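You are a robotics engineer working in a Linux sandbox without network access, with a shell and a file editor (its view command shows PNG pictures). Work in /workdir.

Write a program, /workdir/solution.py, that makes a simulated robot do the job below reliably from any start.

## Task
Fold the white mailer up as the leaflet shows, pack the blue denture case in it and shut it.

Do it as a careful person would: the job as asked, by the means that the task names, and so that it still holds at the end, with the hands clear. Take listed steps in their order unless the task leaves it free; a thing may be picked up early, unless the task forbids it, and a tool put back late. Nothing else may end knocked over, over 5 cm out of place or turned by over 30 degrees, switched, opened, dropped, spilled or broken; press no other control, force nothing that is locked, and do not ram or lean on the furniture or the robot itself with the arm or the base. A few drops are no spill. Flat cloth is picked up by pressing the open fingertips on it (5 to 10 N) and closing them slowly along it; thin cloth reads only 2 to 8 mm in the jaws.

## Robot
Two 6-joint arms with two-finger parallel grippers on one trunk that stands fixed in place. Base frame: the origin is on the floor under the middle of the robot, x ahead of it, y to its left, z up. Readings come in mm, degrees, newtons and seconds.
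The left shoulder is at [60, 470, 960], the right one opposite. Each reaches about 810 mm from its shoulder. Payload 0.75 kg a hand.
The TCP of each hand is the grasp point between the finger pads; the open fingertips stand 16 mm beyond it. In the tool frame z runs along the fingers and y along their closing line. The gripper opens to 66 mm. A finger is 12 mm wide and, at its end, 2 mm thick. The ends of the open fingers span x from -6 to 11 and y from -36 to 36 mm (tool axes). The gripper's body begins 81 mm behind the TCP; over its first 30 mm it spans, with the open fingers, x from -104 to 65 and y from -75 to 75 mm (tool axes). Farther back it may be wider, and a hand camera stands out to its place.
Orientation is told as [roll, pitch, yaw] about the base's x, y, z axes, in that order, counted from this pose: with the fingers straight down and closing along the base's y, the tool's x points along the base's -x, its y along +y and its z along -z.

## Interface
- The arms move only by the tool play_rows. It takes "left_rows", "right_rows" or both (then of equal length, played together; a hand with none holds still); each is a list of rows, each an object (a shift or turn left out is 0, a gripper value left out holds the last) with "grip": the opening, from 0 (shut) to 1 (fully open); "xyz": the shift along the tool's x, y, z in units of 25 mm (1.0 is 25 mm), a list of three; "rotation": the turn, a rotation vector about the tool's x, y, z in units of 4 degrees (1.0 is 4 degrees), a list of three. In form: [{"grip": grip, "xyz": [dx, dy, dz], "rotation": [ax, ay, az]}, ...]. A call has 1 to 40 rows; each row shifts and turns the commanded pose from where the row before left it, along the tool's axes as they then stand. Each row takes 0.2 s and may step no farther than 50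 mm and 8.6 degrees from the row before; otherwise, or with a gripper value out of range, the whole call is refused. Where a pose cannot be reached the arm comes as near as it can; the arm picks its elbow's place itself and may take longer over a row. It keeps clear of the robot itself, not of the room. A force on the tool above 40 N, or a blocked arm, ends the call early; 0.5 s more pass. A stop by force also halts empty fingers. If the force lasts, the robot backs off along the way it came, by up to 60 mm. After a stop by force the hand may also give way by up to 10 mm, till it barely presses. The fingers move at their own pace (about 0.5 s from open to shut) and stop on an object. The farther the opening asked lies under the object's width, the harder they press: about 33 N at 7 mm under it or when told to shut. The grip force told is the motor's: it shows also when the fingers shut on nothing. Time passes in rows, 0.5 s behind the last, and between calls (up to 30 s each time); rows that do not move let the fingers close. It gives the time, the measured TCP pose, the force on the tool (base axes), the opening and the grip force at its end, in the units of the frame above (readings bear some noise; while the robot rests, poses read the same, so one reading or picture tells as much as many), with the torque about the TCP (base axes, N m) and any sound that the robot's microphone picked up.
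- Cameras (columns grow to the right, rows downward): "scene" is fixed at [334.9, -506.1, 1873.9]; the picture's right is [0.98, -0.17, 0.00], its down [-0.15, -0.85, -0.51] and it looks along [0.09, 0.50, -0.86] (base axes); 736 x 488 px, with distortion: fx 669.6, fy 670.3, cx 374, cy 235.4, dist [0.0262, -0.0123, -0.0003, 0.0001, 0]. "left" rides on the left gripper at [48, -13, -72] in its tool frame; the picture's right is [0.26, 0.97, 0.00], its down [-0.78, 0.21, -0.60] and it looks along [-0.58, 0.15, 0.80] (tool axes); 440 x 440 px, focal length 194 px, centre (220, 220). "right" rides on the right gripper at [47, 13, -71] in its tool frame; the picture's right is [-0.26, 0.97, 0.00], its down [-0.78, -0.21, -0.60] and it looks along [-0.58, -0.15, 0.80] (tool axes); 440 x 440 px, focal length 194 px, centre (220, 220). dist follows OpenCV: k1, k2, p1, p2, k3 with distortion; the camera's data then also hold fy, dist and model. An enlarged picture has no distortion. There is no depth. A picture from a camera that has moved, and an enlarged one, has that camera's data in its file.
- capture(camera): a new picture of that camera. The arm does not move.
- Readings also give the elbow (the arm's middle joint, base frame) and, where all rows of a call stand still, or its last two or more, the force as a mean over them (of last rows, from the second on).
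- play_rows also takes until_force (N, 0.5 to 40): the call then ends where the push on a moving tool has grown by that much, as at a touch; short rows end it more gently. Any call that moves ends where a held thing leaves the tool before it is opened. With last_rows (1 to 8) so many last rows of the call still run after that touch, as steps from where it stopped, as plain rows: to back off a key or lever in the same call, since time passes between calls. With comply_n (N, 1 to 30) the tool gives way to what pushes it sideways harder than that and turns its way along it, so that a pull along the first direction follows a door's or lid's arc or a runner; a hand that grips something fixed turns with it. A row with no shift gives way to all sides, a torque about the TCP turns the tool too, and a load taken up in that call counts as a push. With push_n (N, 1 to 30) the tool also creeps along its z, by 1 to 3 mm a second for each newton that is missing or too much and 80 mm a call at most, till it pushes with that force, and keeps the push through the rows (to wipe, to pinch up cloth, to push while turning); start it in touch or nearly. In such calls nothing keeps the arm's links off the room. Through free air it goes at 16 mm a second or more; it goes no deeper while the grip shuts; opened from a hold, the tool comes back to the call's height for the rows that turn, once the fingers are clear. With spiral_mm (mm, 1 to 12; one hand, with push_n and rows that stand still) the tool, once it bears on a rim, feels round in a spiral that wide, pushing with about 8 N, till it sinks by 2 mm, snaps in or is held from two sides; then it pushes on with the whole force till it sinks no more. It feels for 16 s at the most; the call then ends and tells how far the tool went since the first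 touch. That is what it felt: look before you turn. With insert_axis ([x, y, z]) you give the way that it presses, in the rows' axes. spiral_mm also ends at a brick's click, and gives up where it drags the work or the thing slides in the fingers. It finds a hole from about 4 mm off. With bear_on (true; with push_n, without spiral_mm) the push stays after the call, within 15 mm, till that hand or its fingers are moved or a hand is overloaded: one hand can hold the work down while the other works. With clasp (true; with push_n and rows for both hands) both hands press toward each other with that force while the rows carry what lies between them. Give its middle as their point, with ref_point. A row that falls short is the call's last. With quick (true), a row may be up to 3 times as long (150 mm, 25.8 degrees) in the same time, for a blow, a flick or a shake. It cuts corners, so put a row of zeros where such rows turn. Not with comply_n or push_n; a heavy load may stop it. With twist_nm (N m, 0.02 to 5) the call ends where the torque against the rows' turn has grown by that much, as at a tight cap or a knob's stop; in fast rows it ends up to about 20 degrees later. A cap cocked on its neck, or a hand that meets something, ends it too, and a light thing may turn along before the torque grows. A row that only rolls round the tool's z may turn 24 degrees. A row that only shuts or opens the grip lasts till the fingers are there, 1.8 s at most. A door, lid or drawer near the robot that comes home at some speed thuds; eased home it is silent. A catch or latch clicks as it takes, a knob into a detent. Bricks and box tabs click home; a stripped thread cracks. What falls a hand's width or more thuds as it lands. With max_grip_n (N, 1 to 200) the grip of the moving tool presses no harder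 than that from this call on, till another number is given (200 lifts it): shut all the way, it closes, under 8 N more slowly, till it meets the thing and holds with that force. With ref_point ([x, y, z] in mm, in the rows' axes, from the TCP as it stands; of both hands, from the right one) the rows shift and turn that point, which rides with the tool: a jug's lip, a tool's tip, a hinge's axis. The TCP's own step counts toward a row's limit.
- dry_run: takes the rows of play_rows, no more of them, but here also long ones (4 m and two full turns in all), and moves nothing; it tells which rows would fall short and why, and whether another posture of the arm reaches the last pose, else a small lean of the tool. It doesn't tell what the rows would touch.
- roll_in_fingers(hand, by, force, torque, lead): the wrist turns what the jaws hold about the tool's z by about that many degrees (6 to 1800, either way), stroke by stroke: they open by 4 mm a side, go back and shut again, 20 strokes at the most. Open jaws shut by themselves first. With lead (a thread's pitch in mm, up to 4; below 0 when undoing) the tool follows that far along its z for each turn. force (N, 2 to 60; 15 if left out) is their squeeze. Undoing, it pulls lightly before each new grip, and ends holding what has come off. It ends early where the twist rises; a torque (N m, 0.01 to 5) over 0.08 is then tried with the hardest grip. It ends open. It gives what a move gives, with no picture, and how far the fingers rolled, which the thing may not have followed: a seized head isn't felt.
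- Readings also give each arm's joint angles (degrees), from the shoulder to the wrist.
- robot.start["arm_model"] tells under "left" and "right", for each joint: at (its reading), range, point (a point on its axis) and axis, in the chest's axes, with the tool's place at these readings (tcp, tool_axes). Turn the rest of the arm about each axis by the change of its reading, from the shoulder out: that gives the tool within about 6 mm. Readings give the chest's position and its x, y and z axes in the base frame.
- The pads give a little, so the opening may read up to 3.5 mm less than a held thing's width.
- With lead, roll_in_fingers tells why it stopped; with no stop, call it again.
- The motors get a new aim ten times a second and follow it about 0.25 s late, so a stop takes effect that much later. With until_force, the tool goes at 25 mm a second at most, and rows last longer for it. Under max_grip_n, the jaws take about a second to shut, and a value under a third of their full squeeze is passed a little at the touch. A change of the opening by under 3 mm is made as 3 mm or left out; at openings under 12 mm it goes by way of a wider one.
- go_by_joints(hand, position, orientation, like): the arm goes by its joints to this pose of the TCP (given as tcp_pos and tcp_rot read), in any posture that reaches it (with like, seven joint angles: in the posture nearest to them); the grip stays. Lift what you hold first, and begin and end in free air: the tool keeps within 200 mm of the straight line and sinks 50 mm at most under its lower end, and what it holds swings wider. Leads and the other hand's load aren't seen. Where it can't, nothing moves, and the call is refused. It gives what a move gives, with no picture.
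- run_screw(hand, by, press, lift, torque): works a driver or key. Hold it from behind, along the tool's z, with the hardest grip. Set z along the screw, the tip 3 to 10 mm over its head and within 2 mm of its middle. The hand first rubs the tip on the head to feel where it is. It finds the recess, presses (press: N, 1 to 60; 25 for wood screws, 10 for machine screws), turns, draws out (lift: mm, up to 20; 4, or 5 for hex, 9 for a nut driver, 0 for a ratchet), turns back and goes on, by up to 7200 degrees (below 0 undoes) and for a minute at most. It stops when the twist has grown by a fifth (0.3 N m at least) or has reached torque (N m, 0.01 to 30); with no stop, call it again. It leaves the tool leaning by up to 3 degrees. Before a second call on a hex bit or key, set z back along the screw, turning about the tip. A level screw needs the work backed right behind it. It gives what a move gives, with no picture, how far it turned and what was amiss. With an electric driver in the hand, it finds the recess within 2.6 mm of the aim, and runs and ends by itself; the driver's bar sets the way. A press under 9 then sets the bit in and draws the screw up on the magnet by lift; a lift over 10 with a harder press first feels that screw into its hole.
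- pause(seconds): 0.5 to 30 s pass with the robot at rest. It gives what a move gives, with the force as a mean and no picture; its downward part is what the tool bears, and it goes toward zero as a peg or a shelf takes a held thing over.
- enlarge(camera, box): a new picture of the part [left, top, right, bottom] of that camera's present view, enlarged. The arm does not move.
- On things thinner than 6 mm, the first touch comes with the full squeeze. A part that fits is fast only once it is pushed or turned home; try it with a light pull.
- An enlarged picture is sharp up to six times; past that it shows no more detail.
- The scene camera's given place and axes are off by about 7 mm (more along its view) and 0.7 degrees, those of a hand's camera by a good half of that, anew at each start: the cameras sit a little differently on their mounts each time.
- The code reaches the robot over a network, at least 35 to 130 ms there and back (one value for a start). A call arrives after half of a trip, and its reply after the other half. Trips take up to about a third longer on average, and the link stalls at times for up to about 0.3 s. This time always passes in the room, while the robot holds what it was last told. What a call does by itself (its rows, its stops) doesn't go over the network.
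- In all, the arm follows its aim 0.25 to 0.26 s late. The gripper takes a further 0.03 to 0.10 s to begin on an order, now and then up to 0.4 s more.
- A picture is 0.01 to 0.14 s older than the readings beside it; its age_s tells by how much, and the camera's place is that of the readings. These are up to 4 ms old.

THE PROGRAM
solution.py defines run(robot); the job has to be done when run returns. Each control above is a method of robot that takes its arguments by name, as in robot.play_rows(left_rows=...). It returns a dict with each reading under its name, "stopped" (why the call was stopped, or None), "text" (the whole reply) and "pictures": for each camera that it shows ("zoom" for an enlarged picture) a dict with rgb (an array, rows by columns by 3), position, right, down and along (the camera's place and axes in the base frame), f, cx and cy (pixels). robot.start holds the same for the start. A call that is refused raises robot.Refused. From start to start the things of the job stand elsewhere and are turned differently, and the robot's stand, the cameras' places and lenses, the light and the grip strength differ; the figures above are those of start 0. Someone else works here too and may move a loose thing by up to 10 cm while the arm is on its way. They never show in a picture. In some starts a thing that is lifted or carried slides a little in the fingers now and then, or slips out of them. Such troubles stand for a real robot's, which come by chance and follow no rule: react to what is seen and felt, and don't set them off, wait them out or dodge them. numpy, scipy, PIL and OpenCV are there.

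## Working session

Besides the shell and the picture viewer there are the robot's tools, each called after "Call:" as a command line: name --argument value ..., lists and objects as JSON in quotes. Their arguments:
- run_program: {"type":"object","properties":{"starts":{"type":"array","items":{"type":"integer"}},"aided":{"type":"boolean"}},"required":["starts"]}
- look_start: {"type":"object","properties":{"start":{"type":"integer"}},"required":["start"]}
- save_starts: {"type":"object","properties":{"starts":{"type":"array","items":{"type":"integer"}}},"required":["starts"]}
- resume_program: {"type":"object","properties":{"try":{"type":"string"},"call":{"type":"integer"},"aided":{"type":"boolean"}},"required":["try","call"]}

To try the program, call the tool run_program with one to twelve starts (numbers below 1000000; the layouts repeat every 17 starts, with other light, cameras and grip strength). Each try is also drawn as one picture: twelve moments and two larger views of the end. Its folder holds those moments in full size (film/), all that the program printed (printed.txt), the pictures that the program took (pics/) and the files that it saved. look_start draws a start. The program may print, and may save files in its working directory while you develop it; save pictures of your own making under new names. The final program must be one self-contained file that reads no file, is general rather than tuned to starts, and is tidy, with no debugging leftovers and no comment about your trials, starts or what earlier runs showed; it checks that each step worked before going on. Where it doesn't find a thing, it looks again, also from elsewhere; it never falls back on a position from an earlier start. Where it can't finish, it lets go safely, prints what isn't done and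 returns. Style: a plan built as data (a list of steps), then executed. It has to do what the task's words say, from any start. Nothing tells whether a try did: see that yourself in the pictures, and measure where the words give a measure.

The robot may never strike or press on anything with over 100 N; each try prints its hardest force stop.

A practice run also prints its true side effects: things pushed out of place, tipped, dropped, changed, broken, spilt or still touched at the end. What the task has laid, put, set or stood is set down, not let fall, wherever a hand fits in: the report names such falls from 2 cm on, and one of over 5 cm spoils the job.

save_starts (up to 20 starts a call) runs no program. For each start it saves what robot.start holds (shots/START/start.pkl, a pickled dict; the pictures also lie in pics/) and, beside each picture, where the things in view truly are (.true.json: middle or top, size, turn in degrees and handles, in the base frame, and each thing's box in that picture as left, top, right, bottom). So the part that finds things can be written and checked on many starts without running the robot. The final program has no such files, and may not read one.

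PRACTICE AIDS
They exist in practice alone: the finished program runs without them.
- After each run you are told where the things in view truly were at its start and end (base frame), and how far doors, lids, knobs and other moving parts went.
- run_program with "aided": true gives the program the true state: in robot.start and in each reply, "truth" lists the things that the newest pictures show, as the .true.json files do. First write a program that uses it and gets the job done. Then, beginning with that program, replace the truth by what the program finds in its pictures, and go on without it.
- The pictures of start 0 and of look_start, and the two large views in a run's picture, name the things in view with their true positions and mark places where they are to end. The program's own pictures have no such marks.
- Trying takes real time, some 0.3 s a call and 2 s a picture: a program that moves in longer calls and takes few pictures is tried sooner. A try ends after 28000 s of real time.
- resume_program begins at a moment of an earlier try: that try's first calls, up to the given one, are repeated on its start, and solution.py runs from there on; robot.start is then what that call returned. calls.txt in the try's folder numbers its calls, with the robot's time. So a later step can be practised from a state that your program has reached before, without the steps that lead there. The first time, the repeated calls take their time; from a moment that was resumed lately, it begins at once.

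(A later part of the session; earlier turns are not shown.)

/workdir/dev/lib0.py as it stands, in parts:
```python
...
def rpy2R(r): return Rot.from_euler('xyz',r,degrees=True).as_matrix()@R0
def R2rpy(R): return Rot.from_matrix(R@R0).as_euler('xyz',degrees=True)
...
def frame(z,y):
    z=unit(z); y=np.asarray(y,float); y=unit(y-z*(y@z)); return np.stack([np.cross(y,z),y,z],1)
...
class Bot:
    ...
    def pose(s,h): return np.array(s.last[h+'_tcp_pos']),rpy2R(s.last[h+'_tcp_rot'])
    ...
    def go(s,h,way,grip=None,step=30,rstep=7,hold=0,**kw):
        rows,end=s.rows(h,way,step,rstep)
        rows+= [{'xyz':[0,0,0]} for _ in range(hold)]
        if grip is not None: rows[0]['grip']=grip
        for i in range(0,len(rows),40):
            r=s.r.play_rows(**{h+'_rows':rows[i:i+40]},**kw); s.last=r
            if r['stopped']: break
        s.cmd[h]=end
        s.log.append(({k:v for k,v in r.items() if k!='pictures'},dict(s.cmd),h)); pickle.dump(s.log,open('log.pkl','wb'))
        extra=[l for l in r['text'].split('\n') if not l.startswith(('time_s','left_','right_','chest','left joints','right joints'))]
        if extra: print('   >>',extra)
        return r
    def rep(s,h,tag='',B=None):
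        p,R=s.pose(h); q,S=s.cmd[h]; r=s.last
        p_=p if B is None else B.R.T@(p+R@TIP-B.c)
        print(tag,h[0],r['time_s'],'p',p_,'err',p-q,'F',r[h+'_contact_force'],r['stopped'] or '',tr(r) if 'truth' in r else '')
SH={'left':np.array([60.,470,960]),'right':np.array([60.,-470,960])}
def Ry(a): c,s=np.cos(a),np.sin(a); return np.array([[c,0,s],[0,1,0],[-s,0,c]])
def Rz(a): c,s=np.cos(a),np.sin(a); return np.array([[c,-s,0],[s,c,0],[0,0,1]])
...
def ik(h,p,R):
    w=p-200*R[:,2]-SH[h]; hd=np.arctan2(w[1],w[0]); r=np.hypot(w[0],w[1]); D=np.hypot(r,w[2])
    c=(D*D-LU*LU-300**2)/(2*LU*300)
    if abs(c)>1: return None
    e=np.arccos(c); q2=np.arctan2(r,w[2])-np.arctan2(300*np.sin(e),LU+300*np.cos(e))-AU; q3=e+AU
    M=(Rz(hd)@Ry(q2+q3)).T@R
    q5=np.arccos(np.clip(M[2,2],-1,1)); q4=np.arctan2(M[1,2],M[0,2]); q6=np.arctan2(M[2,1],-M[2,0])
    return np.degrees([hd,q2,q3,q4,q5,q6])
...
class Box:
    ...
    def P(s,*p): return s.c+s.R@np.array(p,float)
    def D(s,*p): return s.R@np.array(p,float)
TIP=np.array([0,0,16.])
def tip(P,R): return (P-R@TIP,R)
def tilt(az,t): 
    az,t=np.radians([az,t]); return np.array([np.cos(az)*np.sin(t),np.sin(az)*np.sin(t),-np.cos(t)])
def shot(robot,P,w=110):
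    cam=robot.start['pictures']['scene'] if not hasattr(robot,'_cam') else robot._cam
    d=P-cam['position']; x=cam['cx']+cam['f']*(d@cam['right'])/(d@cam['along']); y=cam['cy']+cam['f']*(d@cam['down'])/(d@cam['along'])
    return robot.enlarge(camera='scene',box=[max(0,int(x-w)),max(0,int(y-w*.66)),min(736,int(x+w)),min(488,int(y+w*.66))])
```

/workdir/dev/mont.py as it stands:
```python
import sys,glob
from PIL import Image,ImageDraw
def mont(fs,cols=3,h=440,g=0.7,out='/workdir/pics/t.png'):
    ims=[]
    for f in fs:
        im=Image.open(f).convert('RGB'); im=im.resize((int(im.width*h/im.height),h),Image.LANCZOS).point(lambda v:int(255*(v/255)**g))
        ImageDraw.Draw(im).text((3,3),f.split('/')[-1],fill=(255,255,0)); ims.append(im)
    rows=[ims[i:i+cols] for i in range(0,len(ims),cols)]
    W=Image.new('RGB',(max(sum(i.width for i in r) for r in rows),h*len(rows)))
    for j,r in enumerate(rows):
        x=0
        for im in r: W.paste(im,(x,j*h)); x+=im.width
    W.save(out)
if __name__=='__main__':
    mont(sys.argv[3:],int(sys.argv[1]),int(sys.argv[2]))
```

```bash
cd /workdir; ls runs/005_start7; cat >> dev/lib0.py <<'E'
def chain(h,q):
    q=np.radians(q); A=Rz(q[0]); o=SH[h]; ax=[np.array([0,0,1.]),A[:,1],A[:,1]]
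    e=o+A@Ry(q[1])@np.array([60.,0,300]); F=A@Ry(q[1]+q[2]); w=e+300*F[:,2]
    G=F@Rz(q[3]); Hh=G@Ry(q[4]); R=Hh@Rz(q[5]); p=w+200*R[:,2]
    ax+=[F[:,2],G[:,1],R[:,2]]; pts=[o,o,e,w,w,w]
    J=np.array([np.r_[np.cross(a,p-c)/1000,a] for a,c in zip(ax,pts)]).T
    return p,R,J,e,w
def qread(r,h):
    a=r[h+'_joint angles']; s=-1 if h=='left' else 1
    return np.array([s*a[0],a[1],a[3],s*a[4],a[5],s*a[6]])
E
python3 - <<'E'
import sys; sys.path.insert(0,'/workdir/dev')
from lib0 import *
np.set_printoptions(precision=2)
L=pickle.load(open('/workdir/runs/005_start7/log.pkl','rb'))
for r,cmd,h in L:
    if r['stopped']: break
    p=np.array(r[h+'_tcp_pos']);R=rpy2R(r[h+'_tcp_rot'])
    q=ik(h,p,R); qc=ik(h,*cmd[h]); p2,R2,J,_,_=chain(h,q)
    tau=J.T@np.r_[r[h+'_contact_force'],r[h+'_moment']]
    print(h[0],'q',np.round(q),'dq',q-qc,'tau',tau, np.round(np.abs(qread(r,h)-q).max(),1))
E
python3 dev/mont.py 3 400 $(ls runs/005_start7/pics/*.png | grep -v 000_ | head -6)
```

```text
calls.txt
film
film.png
log.pkl
pics
printed.txt
solution.py
r q [ 55.  44.  81. -17.  22.  33.] dq [-0.09  0.01 -0.23  0.39  0.89 -0.66] tau [-0.84  0.21  1.36 -0.07  0.84 -0.03] 0.3
r q [ 55.  46.  81. -18.  20.  34.] dq [-0.11  0.01 -0.28  0.63  0.68 -1.01] tau [ 0.09 -0.42  0.69  0.02  0.47 -0.02] 0.2
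r q [ 55.  47.  81. -19.  19.  35.] dq [-0.07 -0.08 -0.31  0.25  0.66 -0.57] tau [-0.7  -0.56  0.5  -0.08  0.45 -0.02] 0.2
r q [ 55.  47.  81. -20.  19.  36.] dq [-0.08 -0.13 -0.12  0.33  0.6  -0.63] tau [-0.62 -0.08  0.88 -0.04  0.56 -0.03] 0.3
r q [ 55.  48.  80. -20.  18.  36.] dq [-0.12 -0.19 -0.28  0.65  0.8  -0.99] tau [-0.21 -1.08  0.44 -0.07  0.41 -0.06] 0.1
r q [ 55.  48.  80. -21.  18.  37.] dq [-0.06 -0.39 -0.66  0.4   0.68 -0.83] tau [-0.04 -2.33 -0.11 -0.01  0.29  0.  ] 0.2
l q [-38.  15. 138. -73.   8.  91.] dq [-0.29 -0.89 -0.83  5.29  0.37 -4.84] tau [-0.09 -0.28 -0.42 -0.04  0.03 -0.01] 0.3
l q [-38.  19. 138. -98.   8. 114.] dq [-0.22 -0.7  -0.71  3.8   0.08 -4.15] tau [-0.07 -0.32 -0.14 -0.02  0.11 -0.02] 0.4
l q [ -38.   20.  138. -105.    8.  122.] dq [-0.14 -0.67 -0.64  3.58 -0.03 -3.76] tau [-0.27 -0.4  -0.13 -0.02  0.17 -0.02] 0.5
l q [ -38.   21.  138. -112.    8.  129.] dq [-0.28 -0.53 -0.55  3.19 -0.27 -3.55] tau [-0.64 -0.34  0.27  0.03  0.3  -0.  ] 0.3
l q [ -38.   21.  138. -117.    9.  134.] dq [-0.25 -1.17 -0.28  2.67 -0.27 -2.88] tau [ 0.1  -3.27  2.42  0.12 -0.21 -0.03] 0.4
l q [ -38.   21.  138. -122.    9.  139.] dq [-0.24 -2.01  0.16  1.85 -0.21 -1.76] tau [-0.35 -6.26  4.56  0.28 -0.23 -0.02] 0.6
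```

View /workdir/pics/t.png

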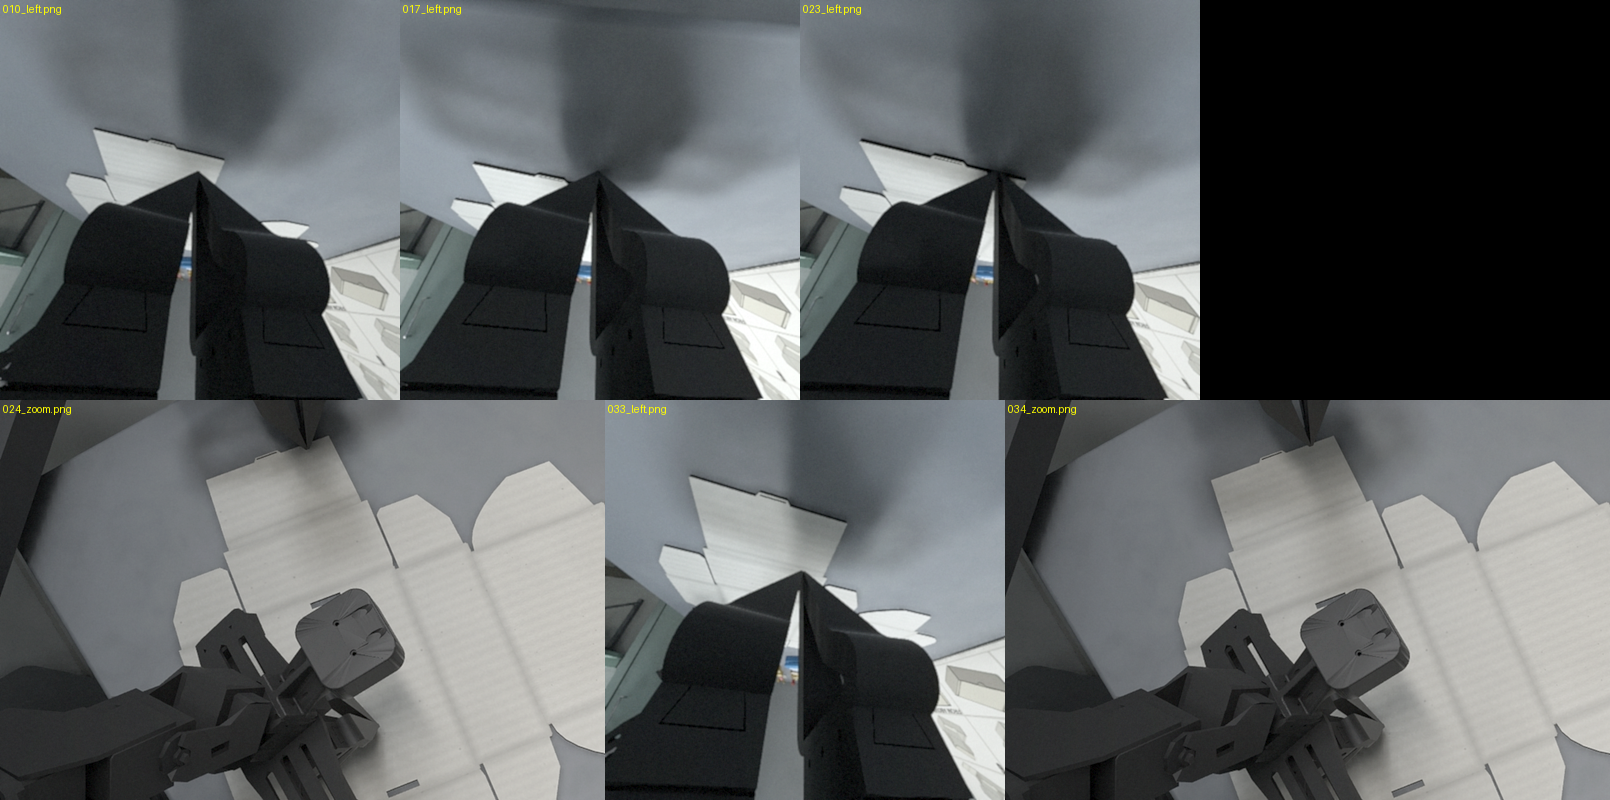

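```bash
cd /workdir; python3 - <<'E'
s=open('dev/lib0.py').read()
s=s.replace("""        s.cmd[h]=end
        s.log""","""        s.cmd[h]=end
        if 'commanded pose is now the measured' in r['text']: s.cmd[h]=s.pose(h)
        s.log""").replace("'right joints'))]","'right joints','stops so far'))]")
s=s.replace("def rep(s,h,tag='',B=None):","def rep(s,h,tag='',B=None,T=None):\n        T=TIP if T is None else T").replace("p+R@TIP-B.c","p+R@T-B.c")
s=s.replace("def tip(P,R): return (P-R@TIP,R)","def tip(P,R,T=TIP): return (P-R@T,R)")
s=s.replace("r['stopped'] or '',","'STOP' if r['stopped'] else '',")
open('dev/lib0.py','w').write(s)
E
cat > dev/e2.py <<'E'
def run(robot):
    b=Bot(robot); B=Box(robot.start)
    Rr=frame(B.D(*tilt(100,35)),B.D(-1,0,0))
    b.go('right',[tip(B.P(40,-20,130),Rr),tip(B.P(30,0,45),Rr)],grip=0); b.rep('right','',B)
    b.go('right',[tip(B.P(30,0,20),Rr),tip(B.P(30,0,2),Rr)],step=5,hold=2); b.rep('right','',B)
    Rl=frame(B.D(*tilt(0,45)),B.D(1,0,1)); T=np.array([0,-33,16.])
    print(ik('left',*tip(B.P(-205,25,0),Rl,T)))
    b.go('left',[tip(B.P(-205,25,100),Rl,T),tip(B.P(-205,25,25),Rl,T)],grip=1); b.rep('left','',B,T)
    robot.capture(camera='left')
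    b.go('left',[tip(B.P(-205,25,-15),Rl,T)],step=2,until_force=5); b.rep('left','touch',B,T)
    robot.capture(camera='left')
    for k in range(6):
        p,R=b.cmd['left']
        r=b.go('left',[(p+B.D(4,0,-0.3),Rl)],hold=1); b.rep('left',k,B,T)
    robot.capture(camera='left')
    shot(robot,B.P(-130,0,0),70)
    for k in range(8):
        p,R=b.cmd['left']
        r=b.go('left',[(p+B.D(1,0,3),Rl)],hold=1); b.rep('left',k,B,T)
    robot.capture(camera='left')
    shot(robot,B.P(-130,0,0),70)
E
cat dev/lib0.py dev/e2.py > solution.py
```

```text
(no output)
```

Call:
run_program --starts '[7]' --aided true

```text
start 7: the program ran to its end; ended at 31 s after 24 calls; force stops 0; side effects: lab box is still touched; picture: runs/006_start7/film.png
truly, at the start (base frame, mm): white mailer middle [419.0, 47.0, 741.0], turned -56.0 degrees; blue denture case middle [651.0, -92.0, 754.0], turned -106.0 degrees; white mailer inside top [423.0, 49.0, 743.0], turned -56.0 degrees; white mailer left inner wall middle [327.0, 182.0, 741.0], turned to -0.0 degrees (shut 90.0, open 0.0); white mailer left wall top middle [343.0, 158.0, 741.0], turned to -0.0 degrees (shut 90.0, open 0.0); white mailer left outer wall middle [360.0, 134.0, 741.0], turned to -0.0 degrees (shut 90.0, open 0.0); white mailer left back ear middle [428.0, 170.0, 741.0], turned to 0.0 degrees (shut 90.0, open 0.0); white mailer left front ear middle [301.0, 84.0, 741.0], turned to -0.0 degrees (shut 90.0, open 0.0); white mailer left lid wing middle [499.0, 205.0, 741.0], turned to 0.0 degrees (shut 90.0, open 0.0); white mailer back wall middle [484.0, 91.0, 741.0], turned to -0.0 degrees (shut 90.0, open 0.0); white mailer right front ear middle [411.0, -77.0, 741.0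], turned to -0.0 degrees (shut 90.0, open 0.0); white mailer lid middle [547.0, 134.0, 741.0], turned to -0.0 degrees (shut 90.0, open 0.0); white mailer front wall middle [355.0, 3.0, 741.0], turned to 0.0 degrees (shut 90.0, open 0.0); white mailer right outer wall middle [478.0, -40.0, 741.0], turned to -0.0 degrees (shut 90.0, open 0.0); white mailer right wall top middle [495.0, -65.0, 741.0], turned to -0.0 degrees (shut 90.0, open 0.0); white mailer right inner wall middle [511.0, -89.0, 741.0], turned to -0.0 degrees (shut 90.0, open 0.0)
truly, at the end (base frame, mm): white mailer middle [422.0, 51.0, 741.0], turned -56.0 degrees; blue denture case middle [651.0, -92.0, 754.0], turned -106.0 degrees; white mailer inside top [425.0, 54.0, 743.0], turned -56.0 degrees; white mailer right outer wall middle [481.0, -35.0, 742.0], turned to 0.0 degrees (shut 90.0, open 0.0); white mailer front wall middle [358.0, 8.0, 742.0], turned to 0.0 degrees (shut 90.0, open 0.0); white mailer back wall middle [487.0, 96.0, 741.0], turned to 0.0 degrees (shut 90.0, open 0.0); white mailer right front ear middle [414.0, -72.0, 742.0], turned to 0.0 degrees (shut 90.0, open 0.0); white mailer right wall top middle [498.0, -60.0, 742.0], turned to -0.0 degrees (shut 90.0, open 0.0); white mailer right back ear middle [540.0, 14.0, 742.0], turned to 0.0 degrees (shut 90.0, open 0.0); white mailer left inner wall middle [330.0, 187.0, 742.0], turned to -0.0 degrees (shut 90.0, open 0.0); white mailer left wall top middle [346.0, 163.0, 742.0], turned to -0.0 degrees (shut 90.0, open 0.0); white mailer right inner wall middle [515.0, -84.0, 742.0], turned to -0.0 degrees (shut 90.0, open 0.0); white mailer left outer wall middle [363.0, 138.0, 742.0], turned to 0.0 degrees (shut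 90.0, open 0.0); white mailer left front ear middle [304.0, 88.0, 742.0], turned to 0.0 degrees (shut 90.0, open 0.0); white mailer left back ear middle [430.0, 175.0, 742.0], turned to 0.0 degrees (shut 90.0, open 0.0); white mailer lid middle [550.0, 139.0, 741.0], turned to -0.0 degrees (shut 90.0, open 0.0)
truly, parts that move: white mailer left inner wall turns from 90 (shut) to 0 (open) degrees: -0 at the start, -0 to -0 on the way, -0 at the end; white mailer left wall top turns from 90 (shut) to 0 (open) degrees: -0 at the start, -0 to -0 on the way, -0 at the end; white mailer left outer wall turns from 90 (shut) to 0 (open) degrees: -0 at the start, -0 to -0 on the way, 0 at the end; white mailer left back ear turns from 90 (shut) to 0 (open) degrees: 0 at the start, 0 to 0 on the way, 0 at the end; white mailer left front ear turns from 90 (shut) to 0 (open) degrees: -0 at the start, -0 to -0 on the way, 0 at the end; white mailer left lid wing turns from 90 (shut) to 0 (open) degrees: 0 at the start, 0 to 0 on the way, 0 at the end; white mailer back wall turns from 90 (shut) to 0 (open) degrees: -0 at the start, -0 to -0 on the way, 0 at the end; white mailer right front ear turns from 90 (shut) to 0 (open) degrees: -0 at the start, -0 to -0 on the way, 0 at the end
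 r 2.8 p [32.8 -0.7 44.9] err [ 1.  -2.6 -0. ] F [-1.9, -4.8, 1.2]  [419.0, 47.0, 741.0] y-56.0 t0 
 r 5.6 p [30.8  3.5 12.2] err [ 3.2  1.2 10.1] F [-3.0, -3.8, 7.2]  [421.0, 50.0, 741.0] y-56.0 t0 
[ -34.4   23.7  145.2 -152.9   34.9  -97.1]
   >> ["left hand out of reach, approached as far as the arm can: row 19 (row 19: the arm can't take that pose from this posture; short by 4.0 mm and 5.0 degrees)"]
 l 10.3 p [-197.1   16.2  124. ] err [ 5.2 -5.4 97.7] F [0.1, -0.4, 1.0]  [422.0, 51.0, 741.0] y-56.0 t0 
touch l 15.1 p [-197.1   12.7   87.2] err [  2.3  -7.2 100.9] F [0.9, -0.6, 2.0]  [422.0, 51.0, 741.0] y-56.0 t0 
0 l 16.3 p [-198.2   12.1   82.8] err [-0.9 -3.6 96.7] F [-2.1, 1.3, 0.7]  [422.0, 51.0, 741.0] y-56.0 t0 
1 l 17.6 p [-194.7   12.5   82. ] err [-0.6 -2.7 96.1] F [-2.0, 2.0, 0.1]  [422.0, 51.0, 741.0] y-56.0 t0 
2 l 18.6 p [-190.9   13.3   81.9] err [-0.1 -2.2 96.4] F [-2.1, 1.3, 0.6]  [422.0, 51.0, 741.0] y-56.0 t0 
3 l 19.6 p [-187.    15.2   80.7] err [ 1.2 -1.2 95.5] F [-2.1, 1.9, 1.5]  [422.0, 51.0, 741.0] y-56.0 t0 
4 l 20.6 p [-183.7   17.    80.3] err [ 2.4  0.3 95.4] F [-2.2, 1.7, 1.0]  [422.0, 51.0, 741.0] y-56.0 t0 
5 l 21.6 p [-178.6   17.8   80.2] err [ 3.7 -0.1 95.6] F [-2.1, 2.2, 0.2]  [422.0, 51.0, 741.0] y-56.0 t0 
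0 l 22.9 p [-179.2   18.3   79.9] err [ 3.5  1.6 92.2] F [-1.4, 1.1, 0.2]  [422.0, 51.0, 741.0] y-56.0 t0 
1 l 23.9 p [-179.5   19.    80. ] err [ 3.5  2.9 89.2] F [-0.8, -0.4, -2.7]  [422.0, 51.0, 741.0] y-56.0 t0 
2 l 24.9 p [-177.5   19.6   81.8] err [ 4.6  2.3 88. ] F [-0.7, -0.1, -2.7]  [422.0, 51.0, 741.0] y-56.0 t0 
3 l 26.2 p [-176.6   19.9   83.6] err [ 4.8  2.5 86.7] F [-0.4, 0.3, -3.3]  [422.0, 51.0, 741.0] y-56.0 t0 
4 l 27.2 p [-176.5   21.3   86.8] err [ 5.6  4.2 86.9] F [-0.8, -0.6, -3.0]  [422.0, 51.0, 741.0] y-56.0 t0 
5 l 28.2 p [-175.7   21.5   89.3] err [ 5.6  4.3 86.4] F [-0.3, 0.1, -2.9]  [422.0, 51.0, 741.0] y-56.0 t0 
6 l 29.3 p [-174.9   23.7   92.2] err [ 7.4  5.7 86.3] F [0.0, -0.5, -3.3]  [422.0, 51.0, 741.0] y-56.0 t0 
7 l 30.3 p [-174.    23.6   95.1] err [ 7.2  5.9 86.2] F [-0.4, -0.9, -2.8]  [422.0, 51.0, 741.0] y-56.0 t0
```

```bash
cd /workdir; d=$(ls -d runs/* | tail -1); head -12 $d/printed.txt | cut -c1-330;  python3 dev/mont.py 3 400 $(ls $d/pics/*.png | grep -v 000_ | head -6)
```

```text
 r 2.8 p [32.8 -0.7 44.9] err [ 1.  -2.6 -0. ] F [-1.9, -4.8, 1.2]  [419.0, 47.0, 741.0] y-56.0 t0 
 r 5.6 p [30.8  3.5 12.2] err [ 3.2  1.2 10.1] F [-3.0, -3.8, 7.2]  [421.0, 50.0, 741.0] y-56.0 t0 
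[ -34.4   23.7  145.2 -152.9   34.9  -97.1]
   >> ["left hand out of reach, approached as far as the arm can: row 19 (row 19: the arm can't take that pose from this posture; short by 4.0 mm and 5.0 degrees)"]
 l 10.3 p [-197.1   16.2  124. ] err [ 5.2 -5.4 97.7] F [0.1, -0.4, 1.0]  [422.0, 51.0, 741.0] y-56.0 t0 
touch l 15.1 p [-197.1   12.7   87.2] err [  2.3  -7.2 100.9] F [0.9, -0.6, 2.0]  [422.0, 51.0, 741.0] y-56.0 t0 
0 l 16.3 p [-198.2   12.1   82.8] err [-0.9 -3.6 96.7] F [-2.1, 1.3, 0.7]  [422.0, 51.0, 741.0] y-56.0 t0 
1 l 17.6 p [-194.7   12.5   82. ] err [-0.6 -2.7 96.1] F [-2.0, 2.0, 0.1]  [422.0, 51.0, 741.0] y-56.0 t0 
2 l 18.6 p [-190.9   13.3   81.9] err [-0.1 -2.2 96.4] F [-2.1, 1.3, 0.6]  [422.0, 51.0, 741.0] y-56.0 t0 
3 l 19.6 p [-187.    15.2   80.7] err [ 1.2 -1.2 95.5] F [-2.1, 1.9, 1.5]  [422.0, 51.0, 741.0] y-56.0 t0 
4 l 20.6 p [-183.7   17.    80.3] err [ 2.4  0.3 95.4] F [-2.2, 1.7, 1.0]  [422.0, 51.0, 741.0] y-56.0 t0 
5 l 21.6 p [-178.6   17.8   80.2] err [ 3.7 -0.1 95.6] F [-2.1, 2.2, 0.2]  [422.0, 51.0, 741.0] y-56.0 t0 
```

View /workdir/pics/t.png

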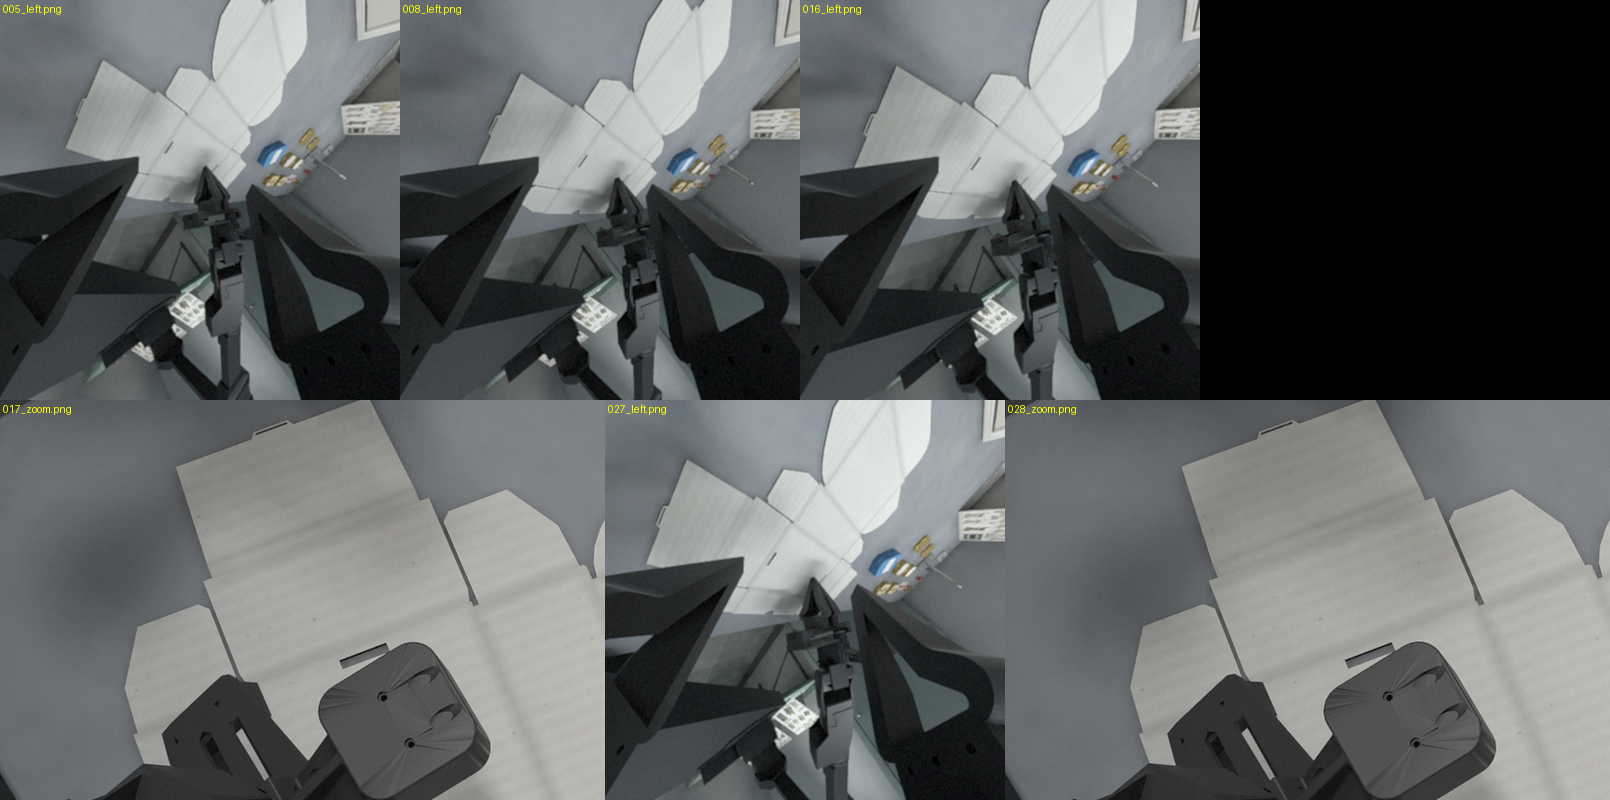

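```bash
cd /workdir; cat >> dev/lib0.py <<'E'
def wrap(a): return (np.asarray(a)+180)%360-180
def ik2(h,p,R):
    q=ik(h,p,R)
    if q is None: return []
    f=q.copy(); f[3]=wrap(q[3]+180); f[4]=-q[4]; f[5]=wrap(q[5]+180)
    return sorted([q,f],key=lambda q:max(abs(q[3]),abs(q[5])*0.9))
def like(h,q):
    s=-1 if h=='left' else 1
    return [float(v) for v in (s*q[0],q[1],0,q[2],s*q[3],q[4],s*q[5])]
def jgo(b,h,pose,q=None):
    q=ik2(h,*pose)[0] if q is None else q
    r=b.r.go_by_joints(hand=h,position=[float(v) for v in pose[0]],orientation=[float(v) for v in R2rpy(pose[1])],like=like(h,q))
    b.last=r; b.cmd[h]=pose
    extra=[l for l in r['text'].split('\n') if not l.startswith(('time_s','left_','right_','chest','left joints','right joints','stops so far'))]
    print('jgo',h,np.round(q),'got',np.round(qread(r,h)),extra)
E
python3 - <<'E'
s=open('/workdir/dev/e2.py').read()
s=s.replace("    print(ik('left',*tip(B.P(-205,25,0),Rl,T)))\n","    jgo(b,'left',tip(B.P(-205,25,100),Rl,T))\n")
open('/workdir/dev/e2.py','w').write(s)
E
cat dev/lib0.py dev/e2.py > solution.py
```

```text
(no output)
```

Call:
run_program --starts '[7]' --aided true

```text
start 7: the program ran to its end; ended at 28 s after 25 calls; force stops 0; side effects: lab box is still touched; picture: runs/007_start7/film.png
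truly, at the start (base frame, mm): white mailer middle [419.0, 47.0, 741.0], turned -56.0 degrees; blue denture case middle [651.0, -92.0, 754.0], turned -106.0 degrees; white mailer inside top [423.0, 49.0, 743.0], turned -56.0 degrees; white mailer left inner wall middle [327.0, 182.0, 741.0], turned to -0.0 degrees (shut 90.0, open 0.0); white mailer left wall top middle [343.0, 158.0, 741.0], turned to -0.0 degrees (shut 90.0, open 0.0); white mailer left outer wall middle [360.0, 134.0, 741.0], turned to -0.0 degrees (shut 90.0, open 0.0); white mailer left back ear middle [428.0, 170.0, 741.0], turned to 0.0 degrees (shut 90.0, open 0.0); white mailer left front ear middle [301.0, 84.0, 741.0], turned to -0.0 degrees (shut 90.0, open 0.0); white mailer left lid wing middle [499.0, 205.0, 741.0], turned to 0.0 degrees (shut 90.0, open 0.0); white mailer back wall middle [484.0, 91.0, 741.0], turned to -0.0 degrees (shut 90.0, open 0.0); white mailer right front ear middle [411.0, -77.0, 741.0], turned to -0.0 degrees (shut 90.0, open 0.0); white mailer lid middle [547.0, 134.0, 741.0], turned to -0.0 degrees (shut 90.0, open 0.0); white mailer front wall middle [355.0, 3.0, 741.0], turned to 0.0 degrees (shut 90.0, open 0.0); white mailer right outer wall middle [478.0, -40.0, 741.0], turned to -0.0 degrees (shut 90.0, open 0.0); white mailer right wall top middle [495.0, -65.0, 741.0], turned to -0.0 degrees (shut 90.0, open 0.0); white mailer right inner wall middle [511.0, -89.0, 741.0], turned to -0.0 degrees (shut 90.0, open 0.0)
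truly, at the end (base frame, mm): white mailer middle [423.0, 49.0, 742.0], turned -56.0 degrees; blue denture case middle [651.0, -92.0, 754.0], turned -106.0 degrees; white mailer inside top [426.0, 52.0, 743.0], turned -56.0 degrees; white mailer left inner wall middle [331.0, 185.0, 742.0], turned to 0.0 degrees (shut 90.0, open 0.0); white mailer left wall top middle [347.0, 161.0, 742.0], turned to 0.0 degrees (shut 90.0, open 0.0); white mailer front wall middle [359.0, 6.0, 742.0], turned to 0.0 degrees (shut 90.0, open 0.0); white mailer right outer wall middle [482.0, -37.0, 742.0], turned to 0.0 degrees (shut 90.0, open 0.0); white mailer left outer wall middle [364.0, 136.0, 742.0], turned to 0.0 degrees (shut 90.0, open 0.0); white mailer back wall middle [487.0, 93.0, 742.0], turned to -0.0 degrees (shut 90.0, open 0.0); white mailer right front ear middle [414.0, -74.0, 742.0], turned to 0.0 degrees (shut 90.0, open 0.0); white mailer left back ear middle [431.0, 173.0, 742.0], turned to 0.0 degrees (shut 90.0, open 0.0); white mailer right wall top middle [499.0, -62.0, 742.0], turned to -0.0 degrees (shut 90.0, open 0.0); white mailer right back ear middle [541.0, 12.0, 742.0], turned to 0.0 degrees (shut 90.0, open 0.0); white mailer right inner wall middle [515.0, -86.0, 742.0], turned to -0.0 degrees (shut 90.0, open 0.0); white mailer left front ear middle [305.0, 87.0, 742.0], turned to 0.0 degrees (shut 90.0, open 0.0); white mailer left lid wing middle [503.0, 208.0, 742.0], turned to 0.0 degrees (shut 90.0, open 0.0)
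truly, parts that move: white mailer left inner wall turns from 90 (shut) to 0 (open) degrees: -0 at the start, -0 to -0 on the way, 0 at the end; white mailer left wall top turns from 90 (shut) to 0 (open) degrees: -0 at the start, -0 to -0 on the way, 0 at the end; white mailer left outer wall turns from 90 (shut) to 0 (open) degrees: -0 at the start, -0 to -0 on the way, 0 at the end; white mailer left back ear turns from 90 (shut) to 0 (open) degrees: 0 at the start, 0 to 0 on the way, 0 at the end; white mailer left front ear turns from 90 (shut) to 0 (open) degrees: -0 at the start, -0 to -0 on the way, 0 at the end; white mailer left lid wing turns from 90 (shut) to 0 (open) degrees: 0 at the start, 0 to 0 on the way, 0 at the end; white mailer back wall turns from 90 (shut) to 0 (open) degrees: -0 at the start, -0 to -0 on the way, -0 at the end; white mailer right front ear turns from 90 (shut) to 0 (open) degrees: -0 at the start, -0 to -0 on the way, 0 at the end
 r 2.8 p [31.8 -0.9 44.5] err [ 0.3 -1.9 -0.4] F [-1.9, -4.8, 1.1]  [419.0, 47.0, 741.0] y-56.0 t0 
 r 5.6 p [29.8  3.3 12.2] err [ 2.5  1.9 10.1] F [-2.9, -3.4, 7.0]  [421.0, 50.0, 741.0] y-56.0 t0 
jgo left [-34.  -0. 145.  65. -17.  42.] got [-35.   1. 144.  64. -16.  42.] []
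 l 9.7 p [-206.5   23.1   24.5] err [-2.2 -0.2 -0.6] F [0.5, -1.1, 1.1]  [421.0, 50.0, 741.0] y-56.0 t0 
   >> ["stopped in row 12 (left hand): the force on the tool changed by as much as was asked; the commanded pose now lies on the row's line, as far along as the tool got"]
touch l 12.9 p [-210.2   23.4    1.9] err [-3.8  2.9 16.7] F [-2.4, 1.9, 3.5] STOP [422.0, 50.0, 741.0] y-56.0 t0 
0 l 14.0 p [-210.    23.6    1.7] err [-5.7  6.1 16.8] F [-9.0, 8.4, 14.1]  [422.0, 50.0, 741.0] y-56.0 t0 
1 l 15.1 p [-209.9   23.5    1.7] err [-7.7  9.2 17. ] F [-13.4, 13.1, 21.5]  [422.0, 50.0, 741.0] y-56.0 t0 
2 l 16.1 p [-204.8   25.3    1.8] err [-5.6  9.4 17.4] F [-10.6, 12.5, 18.8]  [422.0, 50.0, 741.0] y-56.0 t0 
3 l 17.1 p [-199.4   26.4    2. ] err [-4.1  8.9 18. ] F [-7.8, 7.4, 11.4]  [422.0, 50.0, 741.0] y-56.0 t0 
4 l 18.1 p [-196.9   26.8    1.8] err [-4.5 10.3 18. ] F [-10.9, 12.2, 18.1]  [422.0, 50.0, 741.0] y-56.0 t0 
5 l 19.2 p [-192.4   27.6    2.2] err [-3.6 10.3 18.7] F [-10.0, 10.8, 16.5]  [422.0, 50.0, 741.0] y-56.0 t0 
0 l 20.6 p [-190.5   27.6    1.8] err [-3.   9.6 15.3] F [-5.4, 7.7, 9.2]  [422.0, 50.0, 741.0] y-56.0 t0 
1 l 21.6 p [-187.1   25.3    3.1] err [-3.7  6.2 13.6] F [-1.6, 2.1, -0.4]  [423.0, 50.0, 741.0] y-56.0 t0 
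2 l 22.7 p [-187.6   24.1    2.4] err [-5.2  6.6  9.8] F [-0.4, 0.8, -3.7]  [423.0, 49.0, 742.0] y-56.0 t0 
3 l 23.7 p [-185.7   24.2    5.5] err [-4.7  5.9  9.9] F [-1.2, -0.1, -3.2]  [423.0, 49.0, 742.0] y-56.0 t0 
4 l 24.7 p [-185.2   24.6    9.1] err [-4.6  6.6 10.5] F [-0.9, 0.7, -3.6]  [423.0, 49.0, 742.0] y-56.0 t0 
5 l 25.7 p [-184.5   24.    10.6] err [-5.2  6.4  9. ] F [-1.3, 1.0, -3.3]  [423.0, 49.0, 742.0] y-56.0 t0 
6 l 26.7 p [-182.8   24.5   14.8] err [-4.4  6.1 10.2] F [-0.5, 1.1, -3.0]  [423.0, 49.0, 742.0] y-56.0 t0 
7 l 27.8 p [-182.1   24.8   17.1] err [-4.4  6.6  9.5] F [0.0, 1.7, -2.1]  [423.0, 49.0, 742.0] y-56.0 t0
```

```bash
cd /workdir; d=$(ls -d runs/* | tail -1); head -6 $d/printed.txt | cut -c1-330;  python3 dev/mont.py 3 400 $(ls $d/pics/*.png | grep -v 000_ | head -6)
```

```text
 r 2.8 p [31.8 -0.9 44.5] err [ 0.3 -1.9 -0.4] F [-1.9, -4.8, 1.1]  [419.0, 47.0, 741.0] y-56.0 t0 
 r 5.6 p [29.8  3.3 12.2] err [ 2.5  1.9 10.1] F [-2.9, -3.4, 7.0]  [421.0, 50.0, 741.0] y-56.0 t0 
jgo left [-34.  -0. 145.  65. -17.  42.] got [-35.   1. 144.  64. -16.  42.] []
 l 9.7 p [-206.5   23.1   24.5] err [-2.2 -0.2 -0.6] F [0.5, -1.1, 1.1]  [421.0, 50.0, 741.0] y-56.0 t0 
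   >> ["stopped in row 12 (left hand): the force on the tool changed by as much as was asked; the commanded pose now lies on the row's line, as far along as the tool got"]
touch l 12.9 p [-210.2   23.4    1.9] err [-3.8  2.9 16.7] F [-2.4, 1.9, 3.5] STOP [422.0, 50.0, 741.0] y-56.0 t0 
```

View /workdir/pics/t.png

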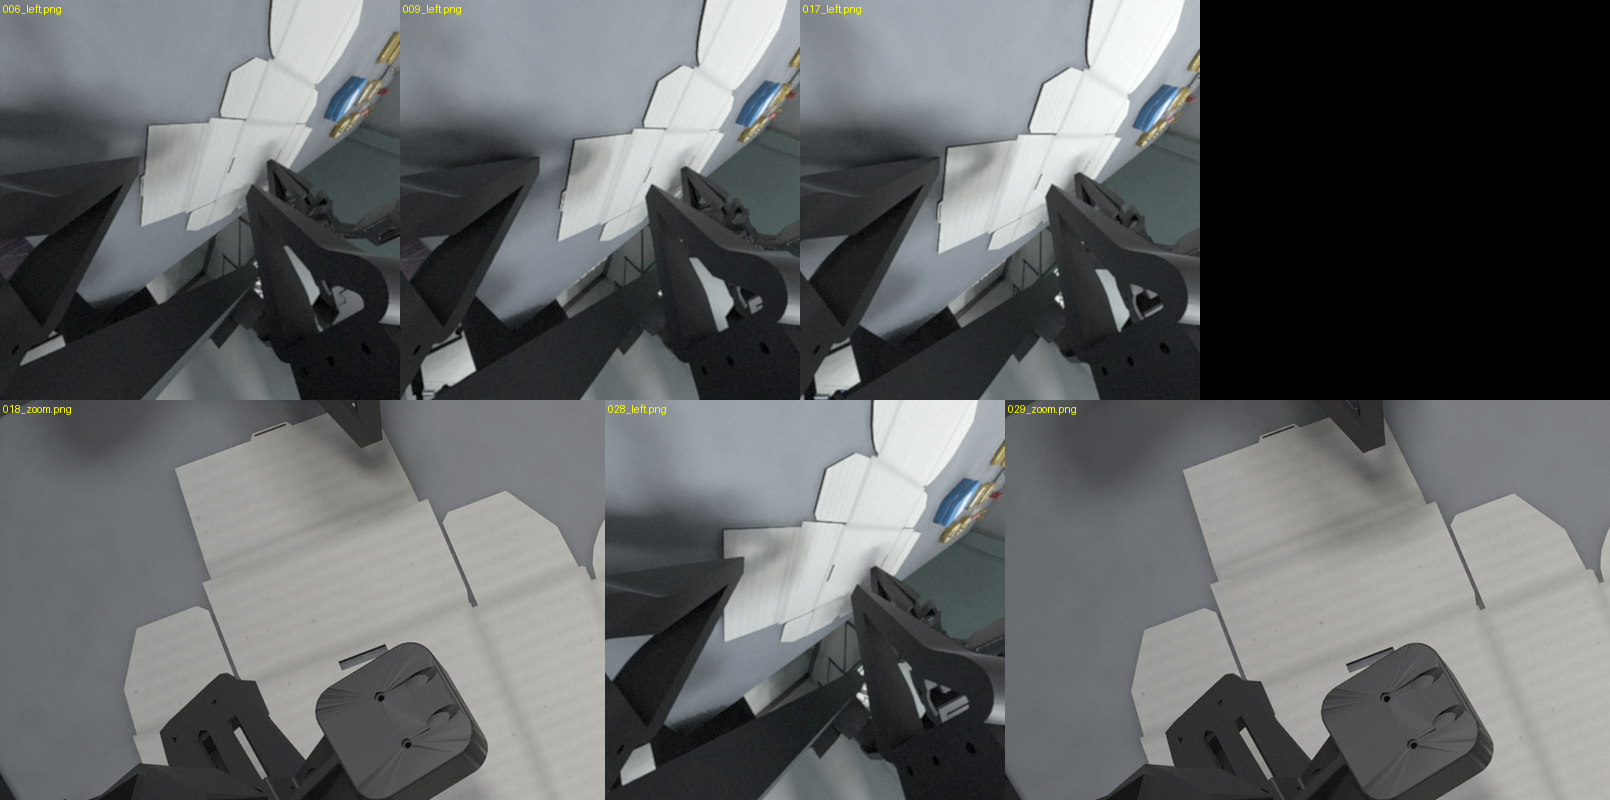

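```bash
cd /workdir; python3 - <<'E'
s=open('dev/lib0.py').read()
s=s.replace("if 'commanded pose is now the measured' in r['text']","if 'commanded pose' in r['text'] or 'push_n' in kw")
open('dev/lib0.py','w').write(s)
E
cat > dev/e2.py <<'E'
def run(robot):
    b=Bot(robot); B=Box(robot.start)
    Rr=frame(B.D(*tilt(100,35)),B.D(-1,0,0))
    b.go('right',[tip(B.P(40,-20,130),Rr),tip(B.P(30,0,45),Rr)],grip=0)
    b.go('right',[tip(B.P(30,0,20),Rr),tip(B.P(30,-4,0),Rr)],step=5,hold=2); b.rep('right','',B)
    Rl=frame(B.D(*tilt(0,35)),B.D(1,0,1)); T=np.array([0,-33,16.])
    jgo(b,'left',tip(B.P(-200,25,100),Rl,T))
    b.go('left',[tip(B.P(-200,25,15),Rl,T)],grip=1); b.rep('left','',B,T)
    b.go('left',[tip(B.P(-200,25,-15),Rl,T)],step=2,until_force=3); b.rep('left','touch',B,T)
    for k in range(5):
        p,R=b.cmd['left']
        r=b.go('left',[(p+B.D(5,0,0),R)],step=1,hold=1,push_n=1,insert_axis=list(R.T@[0,0,-1.])); b.rep('left',k,B,T)
    robot.capture(camera='left')
    for k in range(8):
        p,R=b.cmd['left']
        r=b.go('left',[(p+B.D(2,0,3),R)],hold=1); b.rep('left',k,B,T)
    robot.capture(camera='left')
    shot(robot,B.P(-130,0,0),70)
E
cat dev/lib0.py dev/e2.py > solution.py
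```

```text
(no output)
```

Call:
run_program --starts '[7]' --aided true

```text
start 7: the program ran to its end; ended at 32 s after 21 calls; force stops 0; side effects: none; picture: runs/008_start7/film.png
truly, at the start (base frame, mm): white mailer middle [419.0, 47.0, 741.0], turned -56.0 degrees; blue denture case middle [651.0, -92.0, 754.0], turned -106.0 degrees; white mailer inside top [423.0, 49.0, 743.0], turned -56.0 degrees; white mailer left inner wall middle [327.0, 182.0, 741.0], turned to -0.0 degrees (shut 90.0, open 0.0); white mailer left wall top middle [343.0, 158.0, 741.0], turned to -0.0 degrees (shut 90.0, open 0.0); white mailer left outer wall middle [360.0, 134.0, 741.0], turned to -0.0 degrees (shut 90.0, open 0.0); white mailer left back ear middle [428.0, 170.0, 741.0], turned to 0.0 degrees (shut 90.0, open 0.0); white mailer left front ear middle [301.0, 84.0, 741.0], turned to -0.0 degrees (shut 90.0, open 0.0); white mailer left lid wing middle [499.0, 205.0, 741.0], turned to 0.0 degrees (shut 90.0, open 0.0); white mailer back wall middle [484.0, 91.0, 741.0], turned to -0.0 degrees (shut 90.0, open 0.0); white mailer right front ear middle [411.0, -77.0, 741.0], turned to -0.0 degrees (shut 90.0, open 0.0); white mailer lid middle [547.0, 134.0, 741.0], turned to -0.0 degrees (shut 90.0, open 0.0); white mailer front wall middle [355.0, 3.0, 741.0], turned to 0.0 degrees (shut 90.0, open 0.0); white mailer right outer wall middle [478.0, -40.0, 741.0], turned to -0.0 degrees (shut 90.0, open 0.0); white mailer right wall top middle [495.0, -65.0, 741.0], turned to -0.0 degrees (shut 90.0, open 0.0); white mailer right inner wall middle [511.0, -89.0, 741.0], turned to -0.0 degrees (shut 90.0, open 0.0)
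truly, at the end (base frame, mm): white mailer middle [426.0, 40.0, 742.0], turned -55.0 degrees; blue denture case middle [651.0, -92.0, 754.0], turned -106.0 degrees; white mailer inside top [429.0, 42.0, 743.0], turned -55.0 degrees; white mailer left inner wall middle [332.0, 174.0, 742.0], turned to -0.0 degrees (shut 90.0, open 0.0); white mailer left wall top middle [349.0, 150.0, 742.0], turned to -0.0 degrees (shut 90.0, open 0.0); white mailer front wall middle [363.0, -5.0, 742.0], turned to 0.0 degrees (shut 90.0, open 0.0); white mailer left outer wall middle [366.0, 125.0, 742.0], turned to 0.0 degrees (shut 90.0, open 0.0); white mailer right outer wall middle [486.0, -46.0, 742.0], turned to 0.0 degrees (shut 90.0, open 0.0); white mailer left back ear middle [433.0, 163.0, 742.0], turned to 0.0 degrees (shut 90.0, open 0.0); white mailer back wall middle [490.0, 84.0, 742.0], turned to -0.0 degrees (shut 90.0, open 0.0); white mailer right front ear middle [419.0, -84.0, 742.0], turned to 0.0 degrees (shut 90.0, open 0.0); white mailer right back ear middle [545.0, 4.0, 742.0], turned to 0.0 degrees (shut 90.0, open 0.0); white mailer right wall top middle [504.0, -71.0, 742.0], turned to -0.0 degrees (shut 90.0, open 0.0); white mailer left front ear middle [307.0, 75.0, 742.0], turned to 0.0 degrees (shut 90.0, open 0.0); white mailer right inner wall middle [520.0, -95.0, 742.0], turned to -0.0 degrees (shut 90.0, open 0.0); white mailer left lid wing middle [504.0, 199.0, 742.0], turned to 0.0 degrees (shut 90.0, open 0.0)
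truly, parts that move: white mailer left inner wall turns from 90 (shut) to 0 (open) degrees: -0 at the start, -0 to -0 on the way, -0 at the end; white mailer left wall top turns from 90 (shut) to 0 (open) degrees: -0 at the start, -0 to -0 on the way, -0 at the end; white mailer left outer wall turns from 90 (shut) to 0 (open) degrees: -0 at the start, -0 to -0 on the way, 0 at the end; white mailer left back ear turns from 90 (shut) to 0 (open) degrees: 0 at the start, 0 to 0 on the way, 0 at the end; white mailer left front ear turns from 90 (shut) to 0 (open) degrees: -0 at the start, -0 to -0 on the way, 0 at the end; white mailer left lid wing turns from 90 (shut) to 0 (open) degrees: 0 at the start, 0 to 0 on the way, 0 at the end; white mailer back wall turns from 90 (shut) to 0 (open) degrees: -0 at the start, -0 to -0 on the way, -0 at the end; white mailer right front ear turns from 90 (shut) to 0 (open) degrees: -0 at the start, -0 to -0 on the way, 0 at the end
 r 5.8 p [30.1  3.3 12.3] err [ 5.9  3.9 12.1] F [-0.1, 0.7, 5.7]  [420.0, 48.0, 741.0] y-56.0 t0 
jgo left [-37.   1. 136. 129. -14. -24.] got [-38.   3. 136. 128. -14. -23.] []
 l 10.4 p [-201.3   24.1   15.1] err [-1.6  0.1 -0.1] F [0.5, -0.8, 0.7]  [420.0, 48.0, 741.0] y-56.0 t0 
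   >> ["stopped in row 8 (left hand): the force on the tool changed by as much as was asked; the commanded pose now lies on the row's line, as far along as the tool got"]
touch l 12.6 p [-202.7   23.3    1.6] err [0. 0. 0.] F [0.6, -0.2, 1.6] STOP [420.0, 48.0, 741.0] y-56.0 t0 
0 l 14.8 p [-202.6   23.3    1.7] err [0. 0. 0.] F [-4.0, 4.0, 5.1]  [420.0, 48.0, 741.0] y-56.0 t0 
1 l 16.8 p [-198.3   23.9    3.3] err [0. 0. 0.] F [-1.0, 0.8, -0.2]  [420.0, 48.0, 741.0] y-56.0 t0 
2 l 18.8 p [-191.1   24.     4.2] err [0. 0. 0.] F [-1.3, 1.9, 1.9]  [420.0, 48.0, 741.0] y-56.0 t0 
3 l 20.9 p [-184.5   25.4    1.8] err [0. 0. 0.] F [-1.8, 1.8, 2.8]  [422.0, 45.0, 742.0] y-55.0 t0 
4 l 22.9 p [-178.6   25.4    1.5] err [0. 0. 0.] F [-2.2, 1.2, 5.3]  [426.0, 40.0, 742.0] y-55.0 t0 
0 l 24.0 p [-178.4   25.     1.5] err [-1.3  1.2 -3.1] F [-1.2, 0.7, 1.4]  [426.0, 40.0, 742.0] y-55.0 t0 
1 l 25.1 p [-178.4   24.5    1.7] err [-2.6  2.3 -6. ] F [-1.2, 1.0, -0.6]  [426.0, 40.0, 742.0] y-55.0 t0 
2 l 26.2 p [-178.9   23.8    1.8] err [-4.4  3.8 -9.1] F [0.6, 0.2, -2.2]  [426.0, 40.0, 742.0] y-55.0 t0 
3 l 27.2 p [-176.2   23.5    4.8] err [-4.3  3.1 -9.1] F [0.2, 1.2, -1.6]  [426.0, 40.0, 742.0] y-55.0 t0 
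4 l 28.3 p [-174.2   24.1    7.6] err [-3.8  3.4 -9.3] F [-0.2, 0.3, -2.0]  [426.0, 40.0, 742.0] y-55.0 t0 
5 l 29.3 p [-172.2   23.8    9.8] err [ -4.    3.1 -10.1] F [0.0, -0.1, -2.0]  [426.0, 40.0, 742.0] y-55.0 t0 
6 l 30.3 p [-171.    23.9   13.5] err [-4.3  4.  -9.4] F [0.0, -0.3, -2.3]  [426.0, 40.0, 742.0] y-55.0 t0 
7 l 31.3 p [-168.4   24.3   16. ] err [-3.6  3.7 -9.9] F [0.6, 0.0, -2.2]  [426.0, 40.0, 742.0] y-55.0 t0
```

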